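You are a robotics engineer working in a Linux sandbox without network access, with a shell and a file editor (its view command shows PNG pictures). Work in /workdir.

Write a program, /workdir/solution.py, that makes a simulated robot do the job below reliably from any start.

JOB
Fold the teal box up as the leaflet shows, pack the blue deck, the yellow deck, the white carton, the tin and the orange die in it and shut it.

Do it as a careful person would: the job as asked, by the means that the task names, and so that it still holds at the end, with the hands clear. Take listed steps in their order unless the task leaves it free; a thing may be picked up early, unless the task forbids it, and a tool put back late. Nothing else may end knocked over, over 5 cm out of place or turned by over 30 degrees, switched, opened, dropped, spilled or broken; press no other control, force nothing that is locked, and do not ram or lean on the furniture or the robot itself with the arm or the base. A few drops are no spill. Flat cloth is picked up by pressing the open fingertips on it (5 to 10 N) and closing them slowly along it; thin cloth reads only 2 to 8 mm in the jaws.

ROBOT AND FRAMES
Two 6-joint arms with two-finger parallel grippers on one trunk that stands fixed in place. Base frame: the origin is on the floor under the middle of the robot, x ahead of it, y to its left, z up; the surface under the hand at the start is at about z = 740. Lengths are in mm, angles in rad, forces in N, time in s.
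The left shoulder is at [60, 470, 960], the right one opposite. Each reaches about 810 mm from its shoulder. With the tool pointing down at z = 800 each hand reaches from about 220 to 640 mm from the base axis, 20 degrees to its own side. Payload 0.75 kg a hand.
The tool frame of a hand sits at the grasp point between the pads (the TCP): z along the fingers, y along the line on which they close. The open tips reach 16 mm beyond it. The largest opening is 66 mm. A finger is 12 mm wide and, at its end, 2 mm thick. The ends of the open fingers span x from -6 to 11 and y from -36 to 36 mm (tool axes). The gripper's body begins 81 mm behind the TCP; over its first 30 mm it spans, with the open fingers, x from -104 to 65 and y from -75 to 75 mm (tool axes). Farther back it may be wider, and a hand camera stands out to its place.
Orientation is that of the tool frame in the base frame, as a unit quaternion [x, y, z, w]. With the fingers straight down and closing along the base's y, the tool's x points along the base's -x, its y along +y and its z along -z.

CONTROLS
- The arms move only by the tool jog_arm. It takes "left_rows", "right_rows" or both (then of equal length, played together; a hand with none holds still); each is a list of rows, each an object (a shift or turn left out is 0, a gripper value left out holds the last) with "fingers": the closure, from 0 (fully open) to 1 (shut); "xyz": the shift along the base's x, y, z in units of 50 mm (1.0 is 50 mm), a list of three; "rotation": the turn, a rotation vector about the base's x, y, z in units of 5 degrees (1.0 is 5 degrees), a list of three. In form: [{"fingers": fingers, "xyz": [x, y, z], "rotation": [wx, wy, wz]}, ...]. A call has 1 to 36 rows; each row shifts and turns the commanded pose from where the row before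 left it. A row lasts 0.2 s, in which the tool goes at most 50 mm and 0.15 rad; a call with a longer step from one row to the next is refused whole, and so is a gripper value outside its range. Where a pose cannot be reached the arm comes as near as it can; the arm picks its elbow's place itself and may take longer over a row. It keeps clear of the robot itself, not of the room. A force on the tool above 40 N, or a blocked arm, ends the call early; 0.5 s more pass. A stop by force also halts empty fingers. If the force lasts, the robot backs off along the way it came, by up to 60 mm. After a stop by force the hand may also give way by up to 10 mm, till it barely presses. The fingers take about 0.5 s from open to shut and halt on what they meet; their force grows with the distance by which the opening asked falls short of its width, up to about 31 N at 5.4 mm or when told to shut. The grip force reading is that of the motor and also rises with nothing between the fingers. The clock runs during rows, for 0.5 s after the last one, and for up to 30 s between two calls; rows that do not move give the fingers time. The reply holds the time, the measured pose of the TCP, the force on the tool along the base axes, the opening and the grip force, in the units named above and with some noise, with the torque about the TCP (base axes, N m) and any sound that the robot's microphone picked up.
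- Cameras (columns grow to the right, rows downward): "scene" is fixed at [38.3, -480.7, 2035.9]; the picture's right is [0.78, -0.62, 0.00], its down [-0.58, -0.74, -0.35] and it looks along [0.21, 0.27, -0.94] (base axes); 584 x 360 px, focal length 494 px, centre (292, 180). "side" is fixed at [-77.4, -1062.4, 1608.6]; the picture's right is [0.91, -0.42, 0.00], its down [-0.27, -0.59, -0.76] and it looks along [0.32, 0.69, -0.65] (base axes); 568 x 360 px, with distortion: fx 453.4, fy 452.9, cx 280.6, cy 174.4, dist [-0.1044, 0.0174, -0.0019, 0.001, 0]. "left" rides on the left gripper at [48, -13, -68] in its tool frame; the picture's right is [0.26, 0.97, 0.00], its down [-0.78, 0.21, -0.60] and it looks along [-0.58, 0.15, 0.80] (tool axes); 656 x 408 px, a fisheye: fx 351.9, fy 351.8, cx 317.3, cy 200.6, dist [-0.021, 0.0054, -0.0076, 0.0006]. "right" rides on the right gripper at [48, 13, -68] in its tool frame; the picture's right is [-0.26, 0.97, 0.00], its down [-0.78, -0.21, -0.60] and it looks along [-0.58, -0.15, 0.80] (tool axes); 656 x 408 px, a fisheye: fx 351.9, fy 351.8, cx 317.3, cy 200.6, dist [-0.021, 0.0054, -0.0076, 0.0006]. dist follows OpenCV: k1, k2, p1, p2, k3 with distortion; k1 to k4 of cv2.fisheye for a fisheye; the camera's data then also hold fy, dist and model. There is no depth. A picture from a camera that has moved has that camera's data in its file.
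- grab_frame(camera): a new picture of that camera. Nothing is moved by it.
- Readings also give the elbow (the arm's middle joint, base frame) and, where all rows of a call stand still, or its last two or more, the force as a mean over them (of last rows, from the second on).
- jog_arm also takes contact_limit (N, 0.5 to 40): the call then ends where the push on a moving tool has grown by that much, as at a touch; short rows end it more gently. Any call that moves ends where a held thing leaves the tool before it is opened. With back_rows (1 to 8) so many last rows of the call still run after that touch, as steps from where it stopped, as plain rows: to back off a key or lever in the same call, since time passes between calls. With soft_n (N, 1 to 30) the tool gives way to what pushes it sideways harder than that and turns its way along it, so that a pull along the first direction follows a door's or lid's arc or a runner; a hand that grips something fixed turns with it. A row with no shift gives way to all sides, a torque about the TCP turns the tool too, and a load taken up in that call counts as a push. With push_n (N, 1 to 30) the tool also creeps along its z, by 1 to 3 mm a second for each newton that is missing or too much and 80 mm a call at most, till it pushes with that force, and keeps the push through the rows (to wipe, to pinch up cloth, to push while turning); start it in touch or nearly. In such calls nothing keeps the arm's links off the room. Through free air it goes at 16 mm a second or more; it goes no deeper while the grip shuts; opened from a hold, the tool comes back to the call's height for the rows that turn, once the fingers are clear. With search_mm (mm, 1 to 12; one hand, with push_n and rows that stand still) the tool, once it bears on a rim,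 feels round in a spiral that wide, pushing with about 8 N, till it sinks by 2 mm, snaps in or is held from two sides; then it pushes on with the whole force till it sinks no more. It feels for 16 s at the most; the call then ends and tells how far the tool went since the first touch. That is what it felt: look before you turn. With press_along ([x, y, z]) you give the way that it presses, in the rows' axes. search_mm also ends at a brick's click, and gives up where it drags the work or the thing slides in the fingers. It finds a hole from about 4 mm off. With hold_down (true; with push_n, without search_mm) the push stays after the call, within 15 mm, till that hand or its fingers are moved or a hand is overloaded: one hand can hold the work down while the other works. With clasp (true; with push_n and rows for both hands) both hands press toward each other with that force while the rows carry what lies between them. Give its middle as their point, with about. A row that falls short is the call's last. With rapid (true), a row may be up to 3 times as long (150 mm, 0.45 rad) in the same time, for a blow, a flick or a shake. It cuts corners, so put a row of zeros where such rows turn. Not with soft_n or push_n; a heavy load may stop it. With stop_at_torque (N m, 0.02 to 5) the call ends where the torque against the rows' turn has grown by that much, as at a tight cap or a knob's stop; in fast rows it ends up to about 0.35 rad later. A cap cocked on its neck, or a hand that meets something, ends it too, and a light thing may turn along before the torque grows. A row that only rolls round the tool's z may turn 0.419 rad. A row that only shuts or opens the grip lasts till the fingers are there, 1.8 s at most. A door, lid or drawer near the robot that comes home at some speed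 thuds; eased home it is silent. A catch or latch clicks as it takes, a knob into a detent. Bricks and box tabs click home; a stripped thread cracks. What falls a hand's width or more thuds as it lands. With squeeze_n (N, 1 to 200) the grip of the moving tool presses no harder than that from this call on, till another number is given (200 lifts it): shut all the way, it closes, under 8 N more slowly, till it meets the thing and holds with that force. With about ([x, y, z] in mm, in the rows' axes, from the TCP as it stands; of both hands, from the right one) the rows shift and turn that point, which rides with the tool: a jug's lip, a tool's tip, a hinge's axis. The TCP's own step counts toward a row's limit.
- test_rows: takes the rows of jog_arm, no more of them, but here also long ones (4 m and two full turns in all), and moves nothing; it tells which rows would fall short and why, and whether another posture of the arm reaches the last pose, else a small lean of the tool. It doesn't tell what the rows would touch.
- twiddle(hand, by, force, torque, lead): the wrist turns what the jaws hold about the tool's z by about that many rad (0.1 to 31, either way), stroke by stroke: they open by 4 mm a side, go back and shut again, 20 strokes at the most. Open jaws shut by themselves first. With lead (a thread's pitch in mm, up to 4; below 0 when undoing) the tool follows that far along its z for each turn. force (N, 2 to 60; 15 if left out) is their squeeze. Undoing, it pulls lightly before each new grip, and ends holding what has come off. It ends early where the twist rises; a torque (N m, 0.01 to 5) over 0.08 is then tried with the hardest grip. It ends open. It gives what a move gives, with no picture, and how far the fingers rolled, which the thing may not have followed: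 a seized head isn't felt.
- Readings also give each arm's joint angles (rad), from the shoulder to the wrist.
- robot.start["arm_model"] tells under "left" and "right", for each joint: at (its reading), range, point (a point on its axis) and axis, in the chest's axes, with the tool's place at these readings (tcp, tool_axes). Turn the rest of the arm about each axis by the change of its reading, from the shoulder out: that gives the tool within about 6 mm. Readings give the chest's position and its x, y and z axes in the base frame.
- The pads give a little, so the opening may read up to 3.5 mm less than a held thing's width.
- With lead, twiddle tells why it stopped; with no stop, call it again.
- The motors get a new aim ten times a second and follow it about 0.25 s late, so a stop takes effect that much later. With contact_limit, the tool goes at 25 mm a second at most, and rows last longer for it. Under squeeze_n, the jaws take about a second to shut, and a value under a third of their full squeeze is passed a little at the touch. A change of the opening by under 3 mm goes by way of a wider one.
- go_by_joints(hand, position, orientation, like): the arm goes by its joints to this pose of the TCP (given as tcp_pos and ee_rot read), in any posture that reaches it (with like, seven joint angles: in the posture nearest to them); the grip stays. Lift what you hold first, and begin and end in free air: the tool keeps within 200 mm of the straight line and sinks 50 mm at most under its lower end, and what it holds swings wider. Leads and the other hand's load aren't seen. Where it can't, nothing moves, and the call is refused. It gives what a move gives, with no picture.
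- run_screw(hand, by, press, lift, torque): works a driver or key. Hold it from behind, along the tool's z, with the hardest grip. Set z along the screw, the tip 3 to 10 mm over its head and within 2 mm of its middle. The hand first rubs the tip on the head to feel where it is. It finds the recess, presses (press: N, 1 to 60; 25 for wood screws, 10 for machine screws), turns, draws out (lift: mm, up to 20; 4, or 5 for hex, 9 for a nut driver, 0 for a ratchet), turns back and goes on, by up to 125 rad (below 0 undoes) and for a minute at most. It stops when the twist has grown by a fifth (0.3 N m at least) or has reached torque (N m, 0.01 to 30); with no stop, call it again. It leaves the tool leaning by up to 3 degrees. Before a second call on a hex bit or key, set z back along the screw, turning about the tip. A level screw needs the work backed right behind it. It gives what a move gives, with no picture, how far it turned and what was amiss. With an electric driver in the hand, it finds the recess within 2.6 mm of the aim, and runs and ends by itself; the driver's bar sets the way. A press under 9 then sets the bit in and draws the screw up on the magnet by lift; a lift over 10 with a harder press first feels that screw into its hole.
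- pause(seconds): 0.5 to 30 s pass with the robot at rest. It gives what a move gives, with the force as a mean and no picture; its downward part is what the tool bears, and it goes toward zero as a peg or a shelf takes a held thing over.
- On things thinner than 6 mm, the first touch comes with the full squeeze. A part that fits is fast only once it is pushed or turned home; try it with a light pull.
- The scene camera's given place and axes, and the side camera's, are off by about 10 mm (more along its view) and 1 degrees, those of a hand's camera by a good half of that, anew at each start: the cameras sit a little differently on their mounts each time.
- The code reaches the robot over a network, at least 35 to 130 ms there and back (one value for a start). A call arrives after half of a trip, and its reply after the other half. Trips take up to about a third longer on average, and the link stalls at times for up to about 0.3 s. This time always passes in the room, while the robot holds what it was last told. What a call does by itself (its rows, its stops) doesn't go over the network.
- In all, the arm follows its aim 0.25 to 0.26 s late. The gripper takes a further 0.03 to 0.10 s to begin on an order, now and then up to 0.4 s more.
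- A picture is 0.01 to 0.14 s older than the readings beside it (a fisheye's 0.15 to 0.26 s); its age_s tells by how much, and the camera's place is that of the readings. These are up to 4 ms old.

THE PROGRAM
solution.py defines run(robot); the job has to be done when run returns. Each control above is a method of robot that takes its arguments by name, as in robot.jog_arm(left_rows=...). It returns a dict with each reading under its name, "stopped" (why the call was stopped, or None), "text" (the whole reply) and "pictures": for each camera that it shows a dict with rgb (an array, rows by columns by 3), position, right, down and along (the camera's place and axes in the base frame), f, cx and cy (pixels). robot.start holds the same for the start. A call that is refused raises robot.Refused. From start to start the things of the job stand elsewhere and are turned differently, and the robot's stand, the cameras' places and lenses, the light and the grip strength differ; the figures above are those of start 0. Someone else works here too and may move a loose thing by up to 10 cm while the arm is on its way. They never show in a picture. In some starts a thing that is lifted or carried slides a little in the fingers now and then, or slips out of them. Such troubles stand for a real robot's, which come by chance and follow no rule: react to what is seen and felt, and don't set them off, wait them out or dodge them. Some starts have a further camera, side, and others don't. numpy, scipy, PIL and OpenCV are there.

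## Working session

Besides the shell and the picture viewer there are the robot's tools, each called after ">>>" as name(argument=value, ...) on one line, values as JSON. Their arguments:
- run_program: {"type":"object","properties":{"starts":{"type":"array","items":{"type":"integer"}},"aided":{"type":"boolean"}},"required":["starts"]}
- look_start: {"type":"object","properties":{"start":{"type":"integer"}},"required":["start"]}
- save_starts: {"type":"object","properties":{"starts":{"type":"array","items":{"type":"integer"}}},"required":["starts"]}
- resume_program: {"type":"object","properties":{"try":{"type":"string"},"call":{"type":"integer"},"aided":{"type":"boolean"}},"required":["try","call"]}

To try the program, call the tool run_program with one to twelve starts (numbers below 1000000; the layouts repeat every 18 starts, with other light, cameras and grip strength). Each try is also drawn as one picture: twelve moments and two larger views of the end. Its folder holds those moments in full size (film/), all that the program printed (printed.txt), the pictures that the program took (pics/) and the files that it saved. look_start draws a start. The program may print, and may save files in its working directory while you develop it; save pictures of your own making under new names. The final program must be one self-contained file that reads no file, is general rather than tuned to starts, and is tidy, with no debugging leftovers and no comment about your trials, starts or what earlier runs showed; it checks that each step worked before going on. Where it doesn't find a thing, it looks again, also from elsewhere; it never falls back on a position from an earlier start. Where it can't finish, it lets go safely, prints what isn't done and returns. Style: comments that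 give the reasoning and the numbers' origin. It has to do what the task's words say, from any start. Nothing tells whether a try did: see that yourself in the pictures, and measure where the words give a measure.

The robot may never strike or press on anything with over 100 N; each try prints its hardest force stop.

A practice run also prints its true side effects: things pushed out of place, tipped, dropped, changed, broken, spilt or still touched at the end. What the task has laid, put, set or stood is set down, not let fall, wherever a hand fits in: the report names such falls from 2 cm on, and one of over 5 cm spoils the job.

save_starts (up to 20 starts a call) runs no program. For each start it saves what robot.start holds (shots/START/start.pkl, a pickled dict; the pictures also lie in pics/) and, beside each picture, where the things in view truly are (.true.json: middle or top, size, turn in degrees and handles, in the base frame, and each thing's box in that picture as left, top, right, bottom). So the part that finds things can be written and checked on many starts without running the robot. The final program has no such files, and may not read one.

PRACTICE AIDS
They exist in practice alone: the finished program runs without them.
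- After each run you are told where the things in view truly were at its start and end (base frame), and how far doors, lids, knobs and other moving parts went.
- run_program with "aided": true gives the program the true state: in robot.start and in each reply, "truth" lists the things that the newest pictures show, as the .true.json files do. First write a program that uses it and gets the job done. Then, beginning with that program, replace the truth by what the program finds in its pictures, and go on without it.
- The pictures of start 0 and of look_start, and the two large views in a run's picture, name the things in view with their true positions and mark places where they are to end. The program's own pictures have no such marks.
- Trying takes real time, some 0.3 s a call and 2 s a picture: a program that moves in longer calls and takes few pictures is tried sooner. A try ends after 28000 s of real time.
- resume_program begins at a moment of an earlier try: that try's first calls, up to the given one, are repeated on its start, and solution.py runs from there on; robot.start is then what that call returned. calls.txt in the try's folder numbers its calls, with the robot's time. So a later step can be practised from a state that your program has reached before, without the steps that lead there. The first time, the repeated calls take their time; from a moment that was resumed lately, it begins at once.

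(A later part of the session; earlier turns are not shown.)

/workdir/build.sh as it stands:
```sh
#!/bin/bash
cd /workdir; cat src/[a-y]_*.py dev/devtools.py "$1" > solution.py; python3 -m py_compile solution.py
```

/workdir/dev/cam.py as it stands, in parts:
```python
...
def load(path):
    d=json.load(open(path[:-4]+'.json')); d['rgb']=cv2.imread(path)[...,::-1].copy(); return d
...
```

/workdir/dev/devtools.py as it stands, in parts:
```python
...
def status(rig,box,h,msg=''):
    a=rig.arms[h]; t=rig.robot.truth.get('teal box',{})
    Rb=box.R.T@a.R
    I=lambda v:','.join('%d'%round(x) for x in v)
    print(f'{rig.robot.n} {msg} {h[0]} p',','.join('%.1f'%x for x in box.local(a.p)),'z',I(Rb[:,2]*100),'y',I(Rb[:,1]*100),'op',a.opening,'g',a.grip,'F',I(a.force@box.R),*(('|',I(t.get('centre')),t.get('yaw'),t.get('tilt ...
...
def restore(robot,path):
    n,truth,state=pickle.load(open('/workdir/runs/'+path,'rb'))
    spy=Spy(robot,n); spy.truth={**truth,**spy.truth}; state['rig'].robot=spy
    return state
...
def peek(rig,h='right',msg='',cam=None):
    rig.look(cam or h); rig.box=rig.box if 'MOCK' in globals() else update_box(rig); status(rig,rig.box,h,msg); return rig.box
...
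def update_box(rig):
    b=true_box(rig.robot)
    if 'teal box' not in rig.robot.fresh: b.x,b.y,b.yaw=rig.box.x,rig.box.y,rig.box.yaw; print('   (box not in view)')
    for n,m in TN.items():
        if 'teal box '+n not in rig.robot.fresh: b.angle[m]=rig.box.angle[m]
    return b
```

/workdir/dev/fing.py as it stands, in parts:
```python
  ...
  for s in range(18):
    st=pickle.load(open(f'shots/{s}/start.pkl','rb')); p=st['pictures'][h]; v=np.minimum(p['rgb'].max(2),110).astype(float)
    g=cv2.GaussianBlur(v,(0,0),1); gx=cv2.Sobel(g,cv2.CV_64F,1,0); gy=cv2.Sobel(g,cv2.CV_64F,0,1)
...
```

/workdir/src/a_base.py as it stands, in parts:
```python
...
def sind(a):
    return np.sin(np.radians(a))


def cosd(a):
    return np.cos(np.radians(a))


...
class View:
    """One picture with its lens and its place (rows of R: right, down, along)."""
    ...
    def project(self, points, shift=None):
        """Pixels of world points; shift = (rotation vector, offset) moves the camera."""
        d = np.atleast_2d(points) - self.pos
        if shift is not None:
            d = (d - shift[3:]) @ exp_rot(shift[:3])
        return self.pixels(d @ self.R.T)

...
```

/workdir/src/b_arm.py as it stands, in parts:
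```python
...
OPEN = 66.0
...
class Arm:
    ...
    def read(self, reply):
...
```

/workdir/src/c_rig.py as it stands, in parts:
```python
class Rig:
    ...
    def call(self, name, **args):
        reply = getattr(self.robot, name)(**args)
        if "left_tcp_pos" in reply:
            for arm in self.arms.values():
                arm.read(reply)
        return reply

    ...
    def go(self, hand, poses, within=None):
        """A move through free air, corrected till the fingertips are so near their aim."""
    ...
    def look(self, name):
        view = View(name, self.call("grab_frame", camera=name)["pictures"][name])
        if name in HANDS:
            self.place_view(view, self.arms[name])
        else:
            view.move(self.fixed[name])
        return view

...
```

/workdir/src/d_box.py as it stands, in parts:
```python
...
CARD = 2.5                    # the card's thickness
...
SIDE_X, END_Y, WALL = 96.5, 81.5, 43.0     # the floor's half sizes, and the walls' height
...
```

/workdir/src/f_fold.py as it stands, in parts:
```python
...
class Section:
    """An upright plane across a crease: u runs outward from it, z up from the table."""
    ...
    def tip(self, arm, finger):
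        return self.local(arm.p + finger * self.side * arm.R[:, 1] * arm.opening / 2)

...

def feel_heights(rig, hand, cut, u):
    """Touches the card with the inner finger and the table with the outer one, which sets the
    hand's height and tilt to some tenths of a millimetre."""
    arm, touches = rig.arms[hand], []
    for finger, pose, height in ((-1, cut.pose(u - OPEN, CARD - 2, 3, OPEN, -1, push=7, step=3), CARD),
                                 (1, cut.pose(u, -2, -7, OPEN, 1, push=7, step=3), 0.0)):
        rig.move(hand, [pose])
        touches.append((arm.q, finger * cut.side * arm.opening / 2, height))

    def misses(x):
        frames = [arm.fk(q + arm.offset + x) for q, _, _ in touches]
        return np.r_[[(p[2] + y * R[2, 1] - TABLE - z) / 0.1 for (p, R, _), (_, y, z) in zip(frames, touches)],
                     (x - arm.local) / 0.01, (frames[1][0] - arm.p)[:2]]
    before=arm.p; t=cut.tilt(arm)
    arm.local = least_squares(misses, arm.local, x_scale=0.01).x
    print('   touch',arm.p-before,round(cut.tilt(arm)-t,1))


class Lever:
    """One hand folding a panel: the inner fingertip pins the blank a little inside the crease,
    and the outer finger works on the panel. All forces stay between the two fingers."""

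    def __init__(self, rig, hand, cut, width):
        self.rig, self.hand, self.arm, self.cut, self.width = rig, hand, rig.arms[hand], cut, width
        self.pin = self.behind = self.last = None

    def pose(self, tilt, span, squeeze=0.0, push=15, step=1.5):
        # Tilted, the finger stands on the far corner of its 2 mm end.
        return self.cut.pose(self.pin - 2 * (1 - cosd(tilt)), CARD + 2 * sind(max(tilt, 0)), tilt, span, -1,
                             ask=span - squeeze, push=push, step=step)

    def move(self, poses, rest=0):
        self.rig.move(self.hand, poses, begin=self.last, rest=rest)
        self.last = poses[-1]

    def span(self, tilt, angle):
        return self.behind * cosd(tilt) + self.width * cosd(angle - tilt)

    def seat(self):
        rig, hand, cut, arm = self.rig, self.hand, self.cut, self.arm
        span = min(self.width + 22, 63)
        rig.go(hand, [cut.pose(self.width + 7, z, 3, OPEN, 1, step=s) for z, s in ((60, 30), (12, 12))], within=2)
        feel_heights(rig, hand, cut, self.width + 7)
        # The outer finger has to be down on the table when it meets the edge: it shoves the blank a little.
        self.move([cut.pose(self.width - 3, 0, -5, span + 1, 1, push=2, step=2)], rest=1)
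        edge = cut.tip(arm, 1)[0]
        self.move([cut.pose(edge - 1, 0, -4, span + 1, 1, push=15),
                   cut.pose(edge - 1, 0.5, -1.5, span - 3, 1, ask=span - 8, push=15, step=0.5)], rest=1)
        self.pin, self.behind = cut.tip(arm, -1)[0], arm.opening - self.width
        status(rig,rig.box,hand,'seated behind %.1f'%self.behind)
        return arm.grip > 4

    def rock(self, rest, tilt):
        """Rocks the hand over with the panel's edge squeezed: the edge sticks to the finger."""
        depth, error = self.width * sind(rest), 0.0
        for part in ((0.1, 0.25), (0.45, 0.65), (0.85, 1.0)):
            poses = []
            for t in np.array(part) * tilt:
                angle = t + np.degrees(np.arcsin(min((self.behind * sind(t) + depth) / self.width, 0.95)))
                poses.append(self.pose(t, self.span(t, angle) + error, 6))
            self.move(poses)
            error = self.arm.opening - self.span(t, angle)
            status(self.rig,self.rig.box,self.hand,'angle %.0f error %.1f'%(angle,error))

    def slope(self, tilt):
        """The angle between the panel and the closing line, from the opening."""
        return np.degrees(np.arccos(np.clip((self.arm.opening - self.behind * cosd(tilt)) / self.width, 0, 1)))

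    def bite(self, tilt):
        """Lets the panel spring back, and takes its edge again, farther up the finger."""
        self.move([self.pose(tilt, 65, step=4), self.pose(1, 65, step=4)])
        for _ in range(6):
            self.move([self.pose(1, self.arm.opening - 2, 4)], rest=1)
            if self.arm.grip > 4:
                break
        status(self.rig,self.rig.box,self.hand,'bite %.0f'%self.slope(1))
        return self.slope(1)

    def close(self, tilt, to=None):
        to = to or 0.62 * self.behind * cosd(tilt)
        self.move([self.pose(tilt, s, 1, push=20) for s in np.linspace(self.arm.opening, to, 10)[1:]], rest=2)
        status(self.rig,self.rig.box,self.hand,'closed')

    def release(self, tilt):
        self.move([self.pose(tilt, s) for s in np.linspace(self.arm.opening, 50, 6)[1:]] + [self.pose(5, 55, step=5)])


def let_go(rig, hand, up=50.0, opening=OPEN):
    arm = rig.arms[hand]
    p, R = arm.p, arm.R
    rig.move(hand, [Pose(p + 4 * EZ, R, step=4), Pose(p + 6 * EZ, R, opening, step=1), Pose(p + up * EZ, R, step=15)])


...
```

```bash
cd /workdir && python3 - <<'EOF'
s=open('src/f_fold.py').read()
i=s.index('def feel_heights('); j=s.index('def let_go(')
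new='''class Lever:
    """One hand folding a panel: the inner fingertip pins the blank a little inside the crease,
    and the outer finger works on the panel. All forces stay between the two fingers."""

    def __init__(self, rig, hand, cut, width):
        self.rig, self.hand, self.arm, self.cut, self.width = rig, hand, rig.arms[hand], cut, width
        self.pin = self.behind = self.last = None

    def pose(self, tilt, span, squeeze=0.0, push=15, step=1.5):
        # Tilted, the finger stands on the far corner of its 2 mm end.
        return self.cut.pose(self.pin - 2 * (1 - cosd(tilt)), CARD + 2 * sind(max(tilt, 0)), tilt, span, -1,
                             ask=span - squeeze, push=push, step=step)

    def move(self, poses, rest=0, **options):
        self.rig.move(self.hand, poses, begin=self.last, rest=rest, **options)
        self.last = poses[-1]

    def span(self, tilt, angle):
        return self.behind * cosd(tilt) + self.width * cosd(angle - tilt)

    def seat(self):
        cut, arm = self.cut, self.arm
        edge, wide = self.width + 4, min(self.width + 26, OPEN)
        self.rig.go(self.hand, [cut.pose(edge, z, -4.5, wide, 1, step=s) for z, s in ((60, 30), (8, 12))], within=1.2)
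        self.move([cut.pose(edge, 0, -4.5, wide, 1, push=16, step=2)], squeeze_n=8)
        for tilt in np.arange(-3.6, -0.5, 0.5):
            both = cut.pose(edge, 0, tilt, wide, 1, push=16, step=0.5)
            self.move([cut.pose(edge, 0, -4.5, arm.opening, 1, push=16), cut.pose(edge, 0, -4.5, wide, 1, push=16, step=2),
                       both, both, cut.pose(edge, 0, tilt, wide - 5, 1, ask=wide - 11, push=16, step=0.7)], rest=2)
            print(f'[{cut.tilt(arm):.1f} {cut.tip(arm,1).round(1)} op{arm.opening} g{arm.grip} F{arm.force[2]:.0f}]',end='')
            if arm.grip > 6:
                break
        self.pin, self.behind = cut.tip(arm, -1)[0], arm.opening - self.width
        print('behind %.1f'%self.behind)
        return arm.grip > 6

    def rock(self, rest, begin, tilt):
        """Rocks the hand over with the panel's edge squeezed: the edge sticks to the finger."""
        depth = self.width * sind(rest - begin) - self.behind * sind(begin)
        poses = []
        for t in begin + np.array([0.1, 0.25, 0.45, 0.65, 0.85, 1.0]) * (tilt - begin):
            angle = t + np.degrees(np.arcsin(min((self.behind * sind(t) + depth) / self.width, 0.8)))
            poses.append(self.pose(t, self.span(t, angle), 8))
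        self.move(poses, squeeze_n=6)
        status(self.rig,self.rig.box,self.hand,'angle %.0f error %.1f'%(angle,self.arm.opening - self.span(t, angle)))

    def slope(self, tilt):
        """The angle between the panel and the closing line, from the opening."""
        return np.degrees(np.arccos(np.clip((self.arm.opening - self.behind * cosd(tilt)) / self.width, 0, 1)))

    def bite(self, tilt, rest):
        """Lets the panel spring back, and takes its edge again, farther up the finger."""
        self.move([self.pose(tilt, OPEN, step=3), self.pose(1, OPEN, step=4), self.pose(1, self.span(1, rest), 8)], rest=2)
        status(self.rig,self.rig.box,self.hand,'bite %.0f'%self.slope(1))
        return self.slope(1)

    def close(self, tilt, to=None):
        to = to or 0.62 * self.behind * cosd(tilt)
        self.move([self.pose(tilt, s, 1, push=20) for s in np.linspace(self.arm.opening, to, 10)[1:]], rest=2, squeeze_n=14)
        status(self.rig,self.rig.box,self.hand,'closed')

    def release(self, tilt):
        self.move([self.pose(tilt, s) for s in np.linspace(self.arm.opening, 50, 6)[1:]] + [self.pose(5, 55, step=5)])


'''
open('src/f_fold.py','w').write(s[:i]+new+s[j:])
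EOF
cat > exp/e8.py <<'EOF'

def run(robot):
    S=restore(robot,'018_start2/ck_cal.pkl'); rig=S['rig']; h='right'; a=rig.arms[h]
    def ang(n): rig.look(h); rig.box=update_box(rig); return rig.box.angle[n]
    for s,T,waits in ((-1,42,(0,0,10,30,90)),(1,0,(0,0,10,30,90))):
        peek(rig,h); n=f'side{s}'
        L=Lever(rig,h,Section(rig.box,s*SIDE_X,0,(s,0),(0,-1)),WALL)
        if not L.seat(): return
        L.rock(0,-2.7,40); print('  true',ang(n))
        if a.grip<2: return
        rest=L.bite(40,27); print('  true',ang(n))
        L.rock(rest,1,40 if T else 25); print('  true',ang(n))
        if s==1: L.close(25,28); L.move([L.pose(0,20)])
        for w in waits:
            L.close(T,None if T else L.behind)
            for i in range(int(np.ceil(w/30))): rig.call('pause',seconds=min(w,30))
            held=ang(n); L.release(T); print(w,'held',held,'free',ang(n),round(rig.box.x),round(rig.box.y))
            if held<70: return
            if w!=waits[-1]: L.move([L.pose(T,40,step=4)])
        let_go(rig,h); peek(rig,h,'free')
EOF
./build.sh exp/e8.py; python3 dev/mock.py 2 2>&1 | tail -3
```

```text
mock ok
```

>>> resume_program(try="018_start2", call=15, aided=true)

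```text
start 2: the program ran to its end; ended at 59 s after 14 calls; force stops 0; side effects: travel box is still touched; picture: runs/024_start2/film.png
truly, at the start (base frame, mm): teal box middle [419.0, -180.0, 741.0], turned 177.0 degrees; blue deck middle [484.0, 151.0, 758.0], turned -87.0 degrees; teal box inside top [418.0, -182.0, 743.0], turned 177.0 degrees; yellow deck middle [483.0, 55.0, 758.0], turned -94.0 degrees; white carton middle [383.0, 56.0, 762.0], turned -85.0 degrees; tin middle [384.0, 152.0, 761.0], turned -90.0 degrees; orange die middle [293.0, 104.0, 761.0], turned -76.0 degrees; red parts board middle [388.0, 104.0, 744.0], turned -90.0 degrees; teal box right side middle [301.0, -174.0, 741.0], turned to 0.0 degrees (shut 90.0, open 0.0); teal box inner wall middle [427.0, -28.0, 741.0], turned to 0.0 degrees (shut 90.0, open 0.0); teal box right front ear middle [306.0, -69.0, 741.0], turned to -0.0 degrees (shut 90.0, open 0.0); teal box wall top middle [425.0, -52.0, 741.0], turned to -0.0 degrees (shut 90.0, open 0.0); teal box front wall middle [424.0, -77.0, 741.0], turned to -0.0 degrees (shut 90.0, open 0.0); teal box right back ear middle [295.0, -276.0, 741.0], turned to 0.0 degrees (shut 90.0, open 0.0); teal box back wall middle [413.0, -283.0, 741.0], turned to -0.0 degrees (shut 90.0, open 0.0); teal box left side middle [537.0, -187.0, 741.0], turned to 0.0 degrees (shut 90.0, open 0.0)
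truly, at the end (base frame, mm): teal box middle [417.0, -176.0, 741.0], turned 177.0 degrees; blue deck middle [484.0, 151.0, 758.0], turned -87.0 degrees; teal box inside top [417.0, -178.0, 743.0], turned 177.0 degrees; yellow deck middle [483.0, 55.0, 758.0], turned -94.0 degrees; white carton middle [383.0, 56.0, 762.0], turned -85.0 degrees; tin middle [384.0, 152.0, 761.0], turned -90.0 degrees; orange die middle [293.0, 104.0, 761.0], turned -76.0 degrees; teal box right side middle [299.0, -170.0, 742.0], turned to 0.4 degrees (shut 90.0, open 0.0); teal box right back ear middle [294.0, -273.0, 742.0], turned to 0.1 degrees (shut 90.0, open 0.0); teal box right front ear middle [305.0, -65.0, 742.0], turned to 0.0 degrees (shut 90.0, open 0.0); teal box back wall middle [412.0, -280.0, 741.0], turned to 0.0 degrees (shut 90.0, open 0.0); teal box front wall middle [423.0, -73.0, 742.0], turned to 0.0 degrees (shut 90.0, open 0.0); teal box wall top middle [424.0, -48.0, 742.0], turned to -0.0 degrees (shut 90.0, open 0.0); teal box inner wall middle [425.0, -24.0, 742.0], turned to -0.0 degrees (shut 90.0, open 0.0); teal box right lid wing middle [298.0, -375.0, 742.0], turned to 0.1 degrees (shut 90.0, open 0.0); teal box left side middle [535.0, -183.0, 742.0], turned to 0.1 degrees (shut 90.0, open 0.0)
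truly, parts that move: teal box right side turns from 90 (shut) to 0 (open) degrees: 0 at the start, 0 to 1.1 on the way, 0.4 at the end; teal box inner wall turns from 90 (shut) to 0 (open) degrees: 0 at the start, 0 to 0 on the way, -0 at the end; teal box right front ear turns from 90 (shut) to 0 (open) degrees: -0 at the start, -0 to -0 on the way, 0 at the end; teal box wall top turns from 90 (shut) to 0 (open) degrees: -0 at the start, -0 to -0 on the way, -0 at the end; teal box front wall turns from 90 (shut) to 0 (open) degrees: -0 at the start, -0 to 0.1 on the way, 0 at the end; teal box right back ear turns from 90 (shut) to 0 (open) degrees: 0 at the start, 0 to 0.1 on the way, 0.1 at the end; teal box back wall turns from 90 (shut) to 0 (open) degrees: -0 at the start, -0 to 0.1 on the way, 0 at the end; teal box left side turns from 90 (shut) to 0 (open) degrees: 0 at the start, 0 to 0.1 on the way, 0.1 at the end
16  r p -1.5,-119.6,149.0 z 0,10,-100 y -100,0,0 op 66.1 g 0.1 F 3,2,-1 | 419,-180,741 177.0 0 {}
[-3.0 [48.4 -0.5] op56.6 g3.5 F13][-2.9 [46.9 -0.5] op56.8 g4.1 F8][-2.8 [45.9 -0.5] op60.6 g5.2 F7][-2.5 [45.  -0.4] op63.7 g5.9 F9][-1.7 [45.2  0.7] op58.7 g5.2 F8][-1.3 [43.9  1.2] op58.9 g6.2 F6]behind 15.9
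28 angle 58 error -8.7 r p -99.7,-0.2,17.3 z -64,0,-77 y -77,-1,64 op 44.5 g 0.0 F -4,-4,5
  true 0.4
```

```bash
cd /workdir && python3 - <<'EOF'
s=open('src/f_fold.py').read()
i=s.index('    def seat('); j=s.index('    def slope(')
new='''    def seat(self):
        cut, arm = self.cut, self.arm
        edge, wide = self.width + 3, min(self.width + 26, OPEN)
        self.rig.go(self.hand, [cut.pose(edge + 1, z, -4.5, wide, 1, step=s) for z, s in ((60, 30), (6, 12))], within=1.2)
        self.move([cut.pose(edge + 1, 0, -4.5, wide, 1, push=20, step=2)], squeeze_n=4.5)
        for tilt in np.arange(-3.6, -0.5, 0.5):
            both = cut.pose(edge, 0, tilt, wide, 1, push=20, step=0.5)
            self.move([cut.pose(edge, 0, -4.5, arm.opening, 1, push=20), cut.pose(edge, 0, -4.5, wide, 1, push=20, step=2),
                       both, both, cut.pose(edge, 0, tilt, wide - 8, 1, ask=wide - 11, push=20, step=0.8)], rest=2)
            print(f'[{cut.tilt(arm):.1f} {cut.tip(arm,1).round(1)} op{arm.opening} g{arm.grip} F{arm.force[2]:.0f}]',end='')
            if arm.opening > wide - 8.5 and arm.grip > 3:
                self.pin, self.behind = cut.tip(arm, -1)[0], arm.opening - self.width
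                self.move([self.pose(tilt + 2.5, arm.opening, 9, push=20, step=0.3)], squeeze_n=5)
                self.pin, self.behind = cut.tip(arm, -1)[0], arm.opening - self.width
                print('behind %.1f'%self.behind,arm.grip)
                return arm.grip > 2
        return False

    def rock(self, rest, begin, tilt):
        """Rocks the hand over with the panel's edge squeezed: the edge sticks to the finger."""
        depth = self.width * sind(rest - begin) - self.behind * sind(begin)
        poses = []
        for t in begin + np.array([0.1, 0.25, 0.45, 0.65, 0.85, 1.0]) * (tilt - begin):
            angle = t + np.degrees(np.arcsin(min((self.behind * sind(t) + depth) / self.width, 0.8)))
            poses.append(self.pose(t, self.span(t, angle), 8, push=18))
        self.move(poses, squeeze_n=5)
        status(self.rig,self.rig.box,self.hand,'angle %.0f error %.1f'%(angle,self.arm.opening - self.span(t, angle)))

'''
open('src/f_fold.py','w').write(s[:i]+new+s[j:])
EOF
./build.sh exp/e8.py; python3 dev/mock.py 2 2>&1 | tail -3
```

```text
mock ok
```

>>> resume_program(try="018_start2", call=15, aided=true)

```text
start 2: the program ran to its end; ended at 46 s after 10 calls; force stops 0; side effects: travel box is still touched; picture: runs/025_start2/film.png
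truly, at the start (base frame, mm): teal box middle [419.0, -180.0, 741.0], turned 177.0 degrees; blue deck middle [484.0, 151.0, 758.0], turned -87.0 degrees; teal box inside top [418.0, -182.0, 743.0], turned 177.0 degrees; yellow deck middle [483.0, 55.0, 758.0], turned -94.0 degrees; white carton middle [383.0, 56.0, 762.0], turned -85.0 degrees; tin middle [384.0, 152.0, 761.0], turned -90.0 degrees; orange die middle [293.0, 104.0, 761.0], turned -76.0 degrees; red parts board middle [388.0, 104.0, 744.0], turned -90.0 degrees; teal box right side middle [301.0, -174.0, 741.0], turned to 0.0 degrees (shut 90.0, open 0.0); teal box inner wall middle [427.0, -28.0, 741.0], turned to 0.0 degrees (shut 90.0, open 0.0); teal box right front ear middle [306.0, -69.0, 741.0], turned to -0.0 degrees (shut 90.0, open 0.0); teal box wall top middle [425.0, -52.0, 741.0], turned to -0.0 degrees (shut 90.0, open 0.0); teal box front wall middle [424.0, -77.0, 741.0], turned to -0.0 degrees (shut 90.0, open 0.0); teal box right back ear middle [295.0, -276.0, 741.0], turned to 0.0 degrees (shut 90.0, open 0.0); teal box back wall middle [413.0, -283.0, 741.0], turned to -0.0 degrees (shut 90.0, open 0.0); teal box left side middle [537.0, -187.0, 741.0], turned to 0.0 degrees (shut 90.0, open 0.0)
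truly, at the end (base frame, mm): teal box middle [411.0, -179.0, 741.0], turned 178.0 degrees; blue deck middle [484.0, 151.0, 758.0], turned -87.0 degrees; teal box inside top [411.0, -180.0, 743.0], turned 178.0 degrees; yellow deck middle [483.0, 55.0, 758.0], turned -94.0 degrees; white carton middle [383.0, 56.0, 762.0], turned -85.0 degrees; tin middle [384.0, 152.0, 761.0], turned -90.0 degrees; orange die middle [293.0, 104.0, 761.0], turned -76.0 degrees; teal box right side middle [293.0, -174.0, 742.0], turned to 0.2 degrees (shut 90.0, open 0.0); teal box right back ear middle [289.0, -276.0, 742.0], turned to 0.1 degrees (shut 90.0, open 0.0); teal box right front ear middle [298.0, -68.0, 742.0], turned to 0.0 degrees (shut 90.0, open 0.0); teal box back wall middle [407.0, -282.0, 741.0], turned to 0.0 degrees (shut 90.0, open 0.0); teal box front wall middle [416.0, -75.0, 742.0], turned to 0.0 degrees (shut 90.0, open 0.0); teal box wall top middle [417.0, -51.0, 742.0], turned to -0.0 degrees (shut 90.0, open 0.0); teal box inner wall middle [418.0, -26.0, 742.0], turned to -0.0 degrees (shut 90.0, open 0.0); teal box left side middle [530.0, -184.0, 742.0], turned to 0.0 degrees (shut 90.0, open 0.0); teal box right lid wing middle [294.0, -378.0, 742.0], turned to 0.0 degrees (shut 90.0, open 0.0)
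truly, parts that move: teal box right side turns from 90 (shut) to 0 (open) degrees: 0 at the start, 0 to 2.7 on the way, 0.2 at the end; teal box inner wall turns from 90 (shut) to 0 (open) degrees: 0 at the start, 0 to 0 on the way, -0 at the end; teal box right front ear turns from 90 (shut) to 0 (open) degrees: -0 at the start, -0 to -0 on the way, 0 at the end; teal box wall top turns from 90 (shut) to 0 (open) degrees: -0 at the start, -0 to -0 on the way, -0 at the end; teal box front wall turns from 90 (shut) to 0 (open) degrees: -0 at the start, -0 to -0 on the way, 0 at the end; teal box right back ear turns from 90 (shut) to 0 (open) degrees: 0 at the start, 0 to 0.1 on the way, 0.1 at the end; teal box back wall turns from 90 (shut) to 0 (open) degrees: -0 at the start, -0 to 0.1 on the way, 0 at the end; teal box left side turns from 90 (shut) to 0 (open) degrees: 0 at the start, 0 to 0 on the way, 0 at the end
16  r p -1.5,-119.6,149.0 z 0,10,-100 y -100,0,0 op 66.1 g 0.1 F 3,2,-1 | 419,-180,741 177.0 0 {}
[-3.5 [49.3 -0.6] op56.3 g1.1 F14][-2.8 [48.7 -0.4] op59.9 g4.2 F10]behind 16.4 3.2
24 angle 58 error -8.7 r p -104.0,-2.5,17.2 z -64,0,-77 y -77,-1,64 op 44.7 g 0.0 F -4,-5,10
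  true 0.2
```

```bash
cd /workdir && python3 - <<'EOF'
s=open('src/f_fold.py').read()
s=s.replace('''                self.pin, self.behind = cut.tip(arm, -1)[0], arm.opening - self.width
                self.move([self.pose(tilt + 2.5, arm.opening, 9, push=20, step=0.3)], squeeze_n=5)
                self.pin, self.behind = cut.tip(arm, -1)[0], arm.opening - self.width
''','''                self.pin = edge - arm.opening - 4
                self.move([self.pose(tilt, arm.opening, 7, push=20), self.pose(tilt + 2.5, arm.opening, 7, push=20, step=0.3)], squeeze_n=8)
                self.behind = arm.opening - self.width
''')
s=s.replace('''            poses.append(self.pose(t, self.span(t, angle), 8, push=18))
        self.move(poses, squeeze_n=5)
''','''            self.pin -= 0.7
            poses.append(self.pose(t, self.span(t, angle), 8, push=18))
            if self.trace and t<20: self.move(poses); poses=[]; peek(self.rig,self.hand,'t %.0f a %.0f'%(t,angle))
        self.move(poses)
''').replace("self.pin = self.behind = self.last = None","self.pin = self.behind = self.last = self.trace = None")
open('src/f_fold.py','w').write(s)
s=open('exp/e8.py').read()
s=s.replace("        L.rock(0,-2.7,40);","        L.trace=s<0; L.rock(0,-2.7,40); L.trace=0;")
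open('exp/e8.py','w').write(s)
EOF
./build.sh exp/e8.py; python3 dev/mock.py 2 2>&1 | tail -3
```

```text
mock ok
```

>>> resume_program(try="018_start2", call=15, aided=true)

```text
start 2: the program ran to its end; ended at 53 s after 17 calls; force stops 0; side effects: travel box is still touched; picture: runs/026_start2/film.png
truly, at the start (base frame, mm): teal box middle [419.0, -180.0, 741.0], turned 177.0 degrees; blue deck middle [484.0, 151.0, 758.0], turned -87.0 degrees; teal box inside top [418.0, -182.0, 743.0], turned 177.0 degrees; yellow deck middle [483.0, 55.0, 758.0], turned -94.0 degrees; white carton middle [383.0, 56.0, 762.0], turned -85.0 degrees; tin middle [384.0, 152.0, 761.0], turned -90.0 degrees; orange die middle [293.0, 104.0, 761.0], turned -76.0 degrees; red parts board middle [388.0, 104.0, 744.0], turned -90.0 degrees; teal box right side middle [301.0, -174.0, 741.0], turned to 0.0 degrees (shut 90.0, open 0.0); teal box inner wall middle [427.0, -28.0, 741.0], turned to 0.0 degrees (shut 90.0, open 0.0); teal box right front ear middle [306.0, -69.0, 741.0], turned to -0.0 degrees (shut 90.0, open 0.0); teal box wall top middle [425.0, -52.0, 741.0], turned to -0.0 degrees (shut 90.0, open 0.0); teal box front wall middle [424.0, -77.0, 741.0], turned to -0.0 degrees (shut 90.0, open 0.0); teal box right back ear middle [295.0, -276.0, 741.0], turned to 0.0 degrees (shut 90.0, open 0.0); teal box back wall middle [413.0, -283.0, 741.0], turned to -0.0 degrees (shut 90.0, open 0.0); teal box left side middle [537.0, -187.0, 741.0], turned to 0.0 degrees (shut 90.0, open 0.0)
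truly, at the end (base frame, mm): teal box middle [420.0, -176.0, 741.0], turned 177.0 degrees; blue deck middle [484.0, 151.0, 758.0], turned -87.0 degrees; teal box inside top [420.0, -178.0, 743.0], turned 177.0 degrees; yellow deck middle [483.0, 55.0, 758.0], turned -94.0 degrees; white carton middle [383.0, 56.0, 762.0], turned -85.0 degrees; tin middle [384.0, 152.0, 761.0], turned -90.0 degrees; orange die middle [293.0, 104.0, 761.0], turned -76.0 degrees; teal box right side middle [302.0, -170.0, 745.0], turned to 9.8 degrees (shut 90.0, open 0.0); teal box right back ear middle [297.0, -273.0, 745.0], turned to 0.1 degrees (shut 90.0, open 0.0); teal box right front ear middle [307.0, -65.0, 745.0], turned to 0.0 degrees (shut 90.0, open 0.0); teal box back wall middle [415.0, -279.0, 742.0], turned to 0.1 degrees (shut 90.0, open 0.0); teal box front wall middle [425.0, -73.0, 742.0], turned to 0.1 degrees (shut 90.0, open 0.0); teal box wall top middle [426.0, -48.0, 742.0], turned to 0.0 degrees (shut 90.0, open 0.0); teal box inner wall middle [427.0, -24.0, 742.0], turned to -0.0 degrees (shut 90.0, open 0.0); teal box left side middle [538.0, -182.0, 742.0], turned to 0.0 degrees (shut 90.0, open 0.0); teal box right lid wing middle [302.0, -375.0, 742.0], turned to 0.0 degrees (shut 90.0, open 0.0)
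truly, parts that move: teal box right side turns from 90 (shut) to 0 (open) degrees: 0 at the start, 0 to 28.5 on the way, 9.8 at the end; teal box inner wall turns from 90 (shut) to 0 (open) degrees: 0 at the start, 0 to 0 on the way, -0 at the end; teal box right front ear turns from 90 (shut) to 0 (open) degrees: -0 at the start, -0 to -0 on the way, 0 at the end; teal box wall top turns from 90 (shut) to 0 (open) degrees: -0 at the start, -0 to -0 on the way, 0 at the end; teal box front wall turns from 90 (shut) to 0 (open) degrees: -0 at the start, -0 to 0.1 on the way, 0.1 at the end; teal box right back ear turns from 90 (shut) to 0 (open) degrees: 0 at the start, 0 to 0.1 on the way, 0.1 at the end; teal box back wall turns from 90 (shut) to 0 (open) degrees: -0 at the start, -0 to 0.1 on the way, 0.1 at the end; teal box left side turns from 90 (shut) to 0 (open) degrees: 0 at the start, 0 to 0 on the way, 0 at the end
16  r p -1.5,-119.6,149.0 z 0,10,-100 y -100,0,0 op 66.1 g 0.1 F 3,2,-1 | 419,-180,741 177.0 0 {}
[-3.2 [49.4 -0.6] op54.7 g1.6 F11][-2.9 [49.3 -0.7] op60.8 g2.8 F12][-2.9 [46.8 -0.8] op61.7 g4.0 F12]behind 17.8 6.8
26 t 2 a 6 r p -107.8,-1.9,3.4 z -4,-1,-100 y -100,0,4 op 60.7 g 6.5 F -10,-8,23 | 415,-179,741 177.0 0 {side-1=7}
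28 t 8 a 15 r p -106.8,-2.5,6.6 z -15,-1,-99 y -99,0,15 op 59.9 g 6.4 F -8,-7,22 | 416,-178,741 177.0 0 {side-1=16}
30 t 17 a 27 r p -105.6,-2.0,11.1 z -29,-1,-96 y -96,0,29 op 58.7 g 7.5 F -7,-6,17 | 417,-178,741 177.0 0 {side-1=28}
31 angle 59 error -5.7 r p -93.6,-1.2,18.6 z -65,0,-76 y -76,-2,65 op 48.5 g 0.2 F -8,-4,12
  true 9.8
```

```bash
cd /workdir && python3 - <<'EOF'
import cv2,glob,numpy as np
fs=sorted(glob.glob('runs/026_start2/pics/*right.png'))[-4:]
print(fs)
ims=[]
for f in fs:
    im=cv2.rotate(cv2.imread(f),cv2.ROTATE_180); im=(255*(im/255.)**0.6).astype(np.uint8)
    ims.append(cv2.resize(im[60:260,130:560],None,fx=1.8,fy=1.8,interpolation=cv2.INTER_CUBIC))
cv2.imwrite('/tmp/a.png',np.vstack([np.hstack(ims[:2]),np.hstack(ims[2:])]))
EOF
```

```text
['runs/026_start2/pics/035_right.png', 'runs/026_start2/pics/037_right.png', 'runs/026_start2/pics/039_right.png', 'runs/026_start2/pics/042_right.png']
```

View /tmp/a.png

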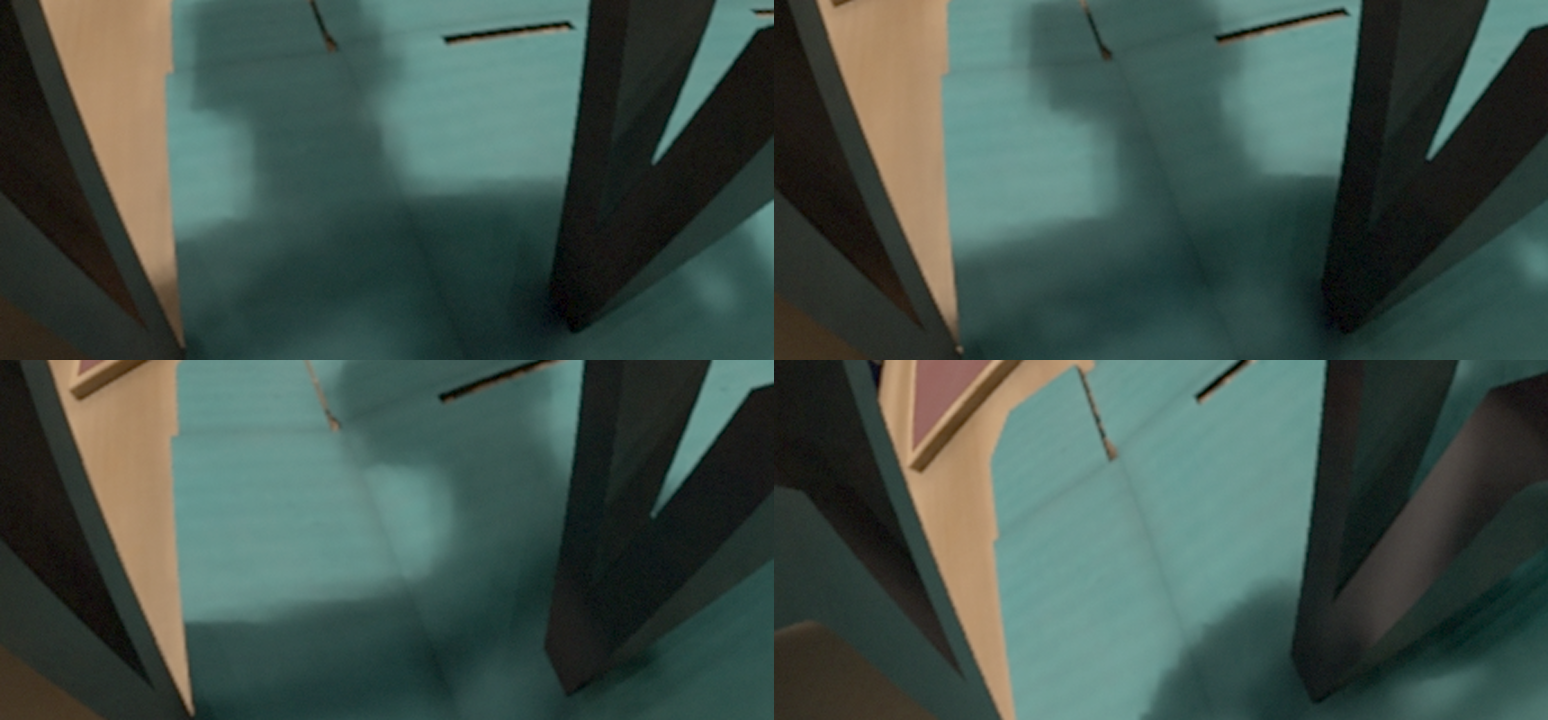

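```bash
cd /workdir && python3 - <<'EOF'
s=open('src/f_fold.py').read()
i=s.index('    def rock('); j=s.index('    def close(')
new='''    def rock(self, rest, tilt):
        """Rocks the hand over with the panel's edge squeezed: the edge sticks to the finger."""
        depth = self.width * sind(rest - self.level) - self.behind * sind(self.level)
        poses = []
        for t in np.arange(tilt, 0, -4)[::-1]:
            angle = t + np.degrees(np.arcsin(min((self.behind * sind(t) + depth) / self.width, 0.8)))
            self.pin -= 0.3
            poses.append(self.pose(t, self.span(t, angle), 8, push=18))
        self.move(poses, squeeze_n=8)
        status(self.rig,self.rig.box,self.hand,'angle %.0f error %.1f'%(angle,self.arm.opening - self.span(t, angle)))
        return angle

    def slope(self, tilt):
        """The angle between the panel and the closing line, from the opening."""
        return np.degrees(np.arccos(np.clip((self.arm.opening - self.behind * cosd(tilt)) / self.width, 0, 1)))

    def bite(self, tilt, rest):
        """Lets the panel spring back, and takes its edge again, farther up the finger."""
        wide, level = min(self.behind + self.width + 7, OPEN), self.level + rest / 8
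        self.move([self.pose(tilt, wide, step=3), self.pose(level, wide, step=4), self.pose(level, wide),
                   self.pose(level, self.span(level, rest), 8, push=18)], rest=2)
        status(self.rig,self.rig.box,self.hand,'bite %.0f'%self.slope(level))

    def ratchet(self):
        rest = 0
        for _ in range(6):
            tilt = 16 if rest < 5 else 36
            angle = self.rock(rest, tilt)
            if 'MOCK' not in globals(): peek(self.rig,self.hand,'  ')
            if rest > 20 and self.slope(tilt) > 45:
                return True
            rest = max(rest, 0.56 * (angle - 12) * (1 if self.arm.grip > 2 else 0.3))
            self.bite(tilt, rest)
        return False

'''
s=s[:i]+new+s[j:]
s=s.replace("                self.pin = edge - arm.opening - 4\n","                self.pin, self.level = edge - arm.opening - 4, tilt + 0.3\n")
s=s.replace("self.last = self.trace = None","self.last = self.level = None")
open('src/f_fold.py','w').write(s)
EOF
cat > exp/e8.py <<'EOF'

def run(robot):
    S=restore(robot,'018_start2/ck_cal.pkl'); rig=S['rig']; h='right'; a=rig.arms[h]
    def ang(n): rig.look(h); rig.box=update_box(rig); return rig.box.angle[n]
    for s,T,waits in ((-1,42,(0,0,10,30,90)),(1,0,(0,0,10,30,90))):
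        peek(rig,h); n=f'side{s}'
        L=Lever(rig,h,Section(rig.box,s*SIDE_X,0,(s,0),(0,-1)),WALL)
        if not L.seat() or not L.ratchet(): return
        if s==1: L.move([L.pose(15,25),L.pose(0,20)])
        for w in waits:
            L.close(T,None if T else L.behind)
            for i in range(int(np.ceil(w/30))): rig.call('pause',seconds=min(w,30))
            held=ang(n); L.release(T); print(w,'held',held,'free',ang(n),round(rig.box.x),round(rig.box.y))
            if held<70: return
            if w!=waits[-1]: L.move([L.pose(T,40,step=4)])
        let_go(rig,h); peek(rig,h,'free')
EOF
./build.sh exp/e8.py; python3 dev/mock.py 2 2>&1 | tail -3
```

```text
mock ok
```

>>> resume_program(try="018_start2", call=15, aided=true)

```text
start 2: the program ran to its end; ended at 82 s after 24 calls; force stops 0; side effects: travel box is still touched; travel box right side is still touched; picture: runs/027_start2/film.png
truly, at the start (base frame, mm): teal box middle [419.0, -180.0, 741.0], turned 177.0 degrees; blue deck middle [484.0, 151.0, 758.0], turned -87.0 degrees; teal box inside top [418.0, -182.0, 743.0], turned 177.0 degrees; yellow deck middle [483.0, 55.0, 758.0], turned -94.0 degrees; white carton middle [383.0, 56.0, 762.0], turned -85.0 degrees; tin middle [384.0, 152.0, 761.0], turned -90.0 degrees; orange die middle [293.0, 104.0, 761.0], turned -76.0 degrees; red parts board middle [388.0, 104.0, 744.0], turned -90.0 degrees; teal box right side middle [301.0, -174.0, 741.0], turned to 0.0 degrees (shut 90.0, open 0.0); teal box inner wall middle [427.0, -28.0, 741.0], turned to 0.0 degrees (shut 90.0, open 0.0); teal box right front ear middle [306.0, -69.0, 741.0], turned to -0.0 degrees (shut 90.0, open 0.0); teal box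 wall top middle [425.0, -52.0, 741.0], turned to -0.0 degrees (shut 90.0, open 0.0); teal box front wall middle [424.0, -77.0, 741.0], turned to -0.0 degrees (shut 90.0, open 0.0); teal box right back ear middle [295.0, -276.0, 741.0], turned to 0.0 degrees (shut 90.0, open 0.0); teal box back wall middle [413.0, -283.0, 741.0], turned to -0.0 degrees (shut 90.0, open 0.0); teal box left side middle [537.0, -187.0, 741.0], turned to 0.0 degrees (shut 90.0, open 0.0)
truly, at the end (base frame, mm): teal box middle [444.0, -175.0, 741.0], turned 178.0 degrees; blue deck middle [484.0, 153.0, 758.0], turned -87.0 degrees; teal box inside top [444.0, -177.0, 743.0], turned 178.0 degrees; yellow deck middle [484.0, 57.0, 758.0], turned -94.0 degrees; white carton middle [384.0, 58.0, 762.0], turned -85.0 degrees; tin middle [384.0, 154.0, 761.0], turned -90.0 degrees; orange die middle [294.0, 106.0, 761.0], turned -76.0 degrees; teal box right side middle [330.0, -171.0, 754.0], turned to 36.9 degrees (shut 90.0, open 0.0); teal box right front ear middle [335.0, -66.0, 754.0], turned to -0.0 degrees (shut 90.0, open 0.0); teal box right back ear middle [327.0, -273.0, 754.0], turned to 0.0 degrees (shut 90.0, open 0.0); teal box front wall middle [448.0, -72.0, 742.0], turned to 0.4 degrees (shut 90.0, open 0.0); teal box back wall middle [440.0, -278.0, 741.0], turned to 0.0 degrees (shut 90.0, open 0.0); teal box wall top middle [449.0, -47.0, 742.0], turned to 0.1 degrees (shut 90.0, open 0.0); teal box inner wall middle [450.0, -23.0, 742.0], turned to 0.1 degrees (shut 90.0, open 0.0); teal box right lid wing middle [328.0, -375.0, 742.0], turned to 0.0 degrees (shut 90.0, open 0.0); teal box lid middle [437.0, -376.0, 742.0], turned to -0.0 degrees (shut 90.0, open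 0.0)
truly, parts that move: teal box right side turns from 90 (shut) to 0 (open) degrees: 0 at the start, 0 to 67.9 on the way, 36.9 at the end; teal box inner wall turns from 90 (shut) to 0 (open) degrees: 0 at the start, 0 to 0.1 on the way, 0.1 at the end; teal box right front ear turns from 90 (shut) to 0 (open) degrees: -0 at the start, -0 to -0 on the way, -0 at the end; teal box wall top turns from 90 (shut) to 0 (open) degrees: -0 at the start, -0 to 0.1 on the way, 0.1 at the end; teal box front wall turns from 90 (shut) to 0 (open) degrees: -0 at the start, -0 to 0.4 on the way, 0.4 at the end; teal box right back ear turns from 90 (shut) to 0 (open) degrees: 0 at the start, 0 to 0.1 on the way, 0 at the end; teal box back wall turns from 90 (shut) to 0 (open) degrees: -0 at the start, -0 to 0.2 on the way, 0 at the end; teal box left side turns from 90 (shut) to 0 (open) degrees: 0 at the start, 0 to 0.2 on the way, 0.2 at the end
16  r p -1.5,-119.6,149.0 z 0,10,-100 y -100,0,0 op 66.1 g 0.1 F 3,2,-1 | 419,-180,741 177.0 0 {}
[-3.5 [47.6 -0.5] op55.1 g0.0 F13][-2.9 [47.5 -0.6] op56.9 g2.9 F11][-2.9 [47.2 -0.6] op61.9 g3.3 F15]behind 17.1 7.0
28 angle 26 error -0.6 r p -109.2,-1.5,10.9 z -29,-1,-96 y -96,0,29 op 58.2 g 6.7 F -8,-6,19
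29    r p -106.1,-3.3,10.9 z -29,-1,-96 y -96,0,29 op 58.2 g 6.7 F -8,-6,19 | 416,-178,741 177.0 0 {side-1=28}
30 bite 7 r p -106.0,-1.8,1.6 z 2,0,-100 y -100,0,-2 op 59.8 g 6.7 F -7,-3,20
31 angle 61 error -3.8 r p -95.5,0.6,18.0 z -59,0,-80 y -80,-2,59 op 49.0 g 6.1 F -9,-5,13
32    r p -102.4,-2.8,18.0 z -59,0,-80 y -80,-2,59 op 49.0 g 6.1 F -9,-5,13 | 423,-175,741 177.0 0 {side-1=58}
33 bite 40 r p -105.3,-3.2,2.7 z -2,0,-100 y -100,-1,2 op 49.8 g 5.2 F -2,0,14
34 angle 84 error -5.6 r p -96.3,-1.5,14.2 z -60,0,-80 y -80,-2,60 op 36.9 g 3.2 F -7,-3,11
35    r p -110.3,-1.2,14.2 z -60,0,-80 y -80,-2,60 op 36.9 g 3.2 F -7,-3,11 | 437,-176,741 177.0 0 {side-1=62}
36 closed r p -102.0,1.9,15.5 z -69,0,-73 y -73,-3,69 op 35.8 g 14.3 F -16,-8,29
0 held 67.9 free 36.9 444 -175
```

```bash
cd /workdir; head -c 2600 runs/027_start2/printed.txt | sed 's/ z [-0-9,]* y [-0-9,]*//'
```

```text
16  r p -1.5,-119.6,149.0 op 66.1 g 0.1 F 3,2,-1 | 419,-180,741 177.0 0 {}
[-3.5 [47.6 -0.5] op55.1 g0.0 F13][-2.9 [47.5 -0.6] op56.9 g2.9 F11][-2.9 [47.2 -0.6] op61.9 g3.3 F15]behind 17.1 7.0
28 angle 26 error -0.6 r p -109.2,-1.5,10.9 op 58.2 g 6.7 F -8,-6,19
29    r p -106.1,-3.3,10.9 op 58.2 g 6.7 F -8,-6,19 | 416,-178,741 177.0 0 {side-1=28}
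30 bite 7 r p -106.0,-1.8,1.6 op 59.8 g 6.7 F -7,-3,20
31 angle 61 error -3.8 r p -95.5,0.6,18.0 op 49.0 g 6.1 F -9,-5,13
32    r p -102.4,-2.8,18.0 op 49.0 g 6.1 F -9,-5,13 | 423,-175,741 177.0 0 {side-1=58}
33 bite 40 r p -105.3,-3.2,2.7 op 49.8 g 5.2 F -2,0,14
34 angle 84 error -5.6 r p -96.3,-1.5,14.2 op 36.9 g 3.2 F -7,-3,11
35    r p -110.3,-1.2,14.2 op 36.9 g 3.2 F -7,-3,11 | 437,-176,741 177.0 0 {side-1=62}
36 closed r p -102.0,1.9,15.5 op 35.8 g 14.3 F -16,-8,29
0 held 67.9 free 36.9 444 -175
```

```bash
cd /workdir; python3 - <<'EOF'
import json,glob,pickle,cv2,numpy as np,sys
sys.path.insert(0,'/workdir')
exec(open('src/a_base.py').read())
ims=[]
for s in range(18):
    th={}
    for f in glob.glob(f'shots/{s}/pics/000_*.true.json'):
        for t in json.load(open(f))['things']: th[t['name']]=t
    if s==0: print([n for n in th if not n.startswith('teal')])
    st=pickle.load(open(f'shots/{s}/start.pkl','rb'))
    v=View('scene',st['pictures']['scene'])
    X,Y=np.meshgrid(np.arange(900,50,-3.3),np.arange(800,-900,-3.3),indexing='ij')
    uv=v.project(np.stack([X.ravel(),Y.ravel(),X.ravel()*0+740],1)).reshape(*X.shape,2).astype(np.float32)
    im=cv2.remap(v.rgb[...,::-1].copy(),uv[...,0],uv[...,1],cv2.INTER_LINEAR)
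    for x in (200,400,600): cv2.line(im,(0,int((900-x)/3.3)),(600,int((900-x)/3.3)),(0,255,255),1)
    for y in (0,-300,-600): cv2.line(im,(int((800-y)/3.3),0),(int((800-y)/3.3),600),(0,255,255),1)
    cv2.putText(im,str(s),(4,20),0,.7,(255,255,255),2); ims.append(im)
cv2.imwrite('/tmp/a.png',np.vstack([np.hstack(ims[i:i+3]) for i in range(0,18,3)]))
EOF
```

```text
['blue deck', 'yellow deck', 'white carton', 'tin', 'orange die', 'red parts board']
```

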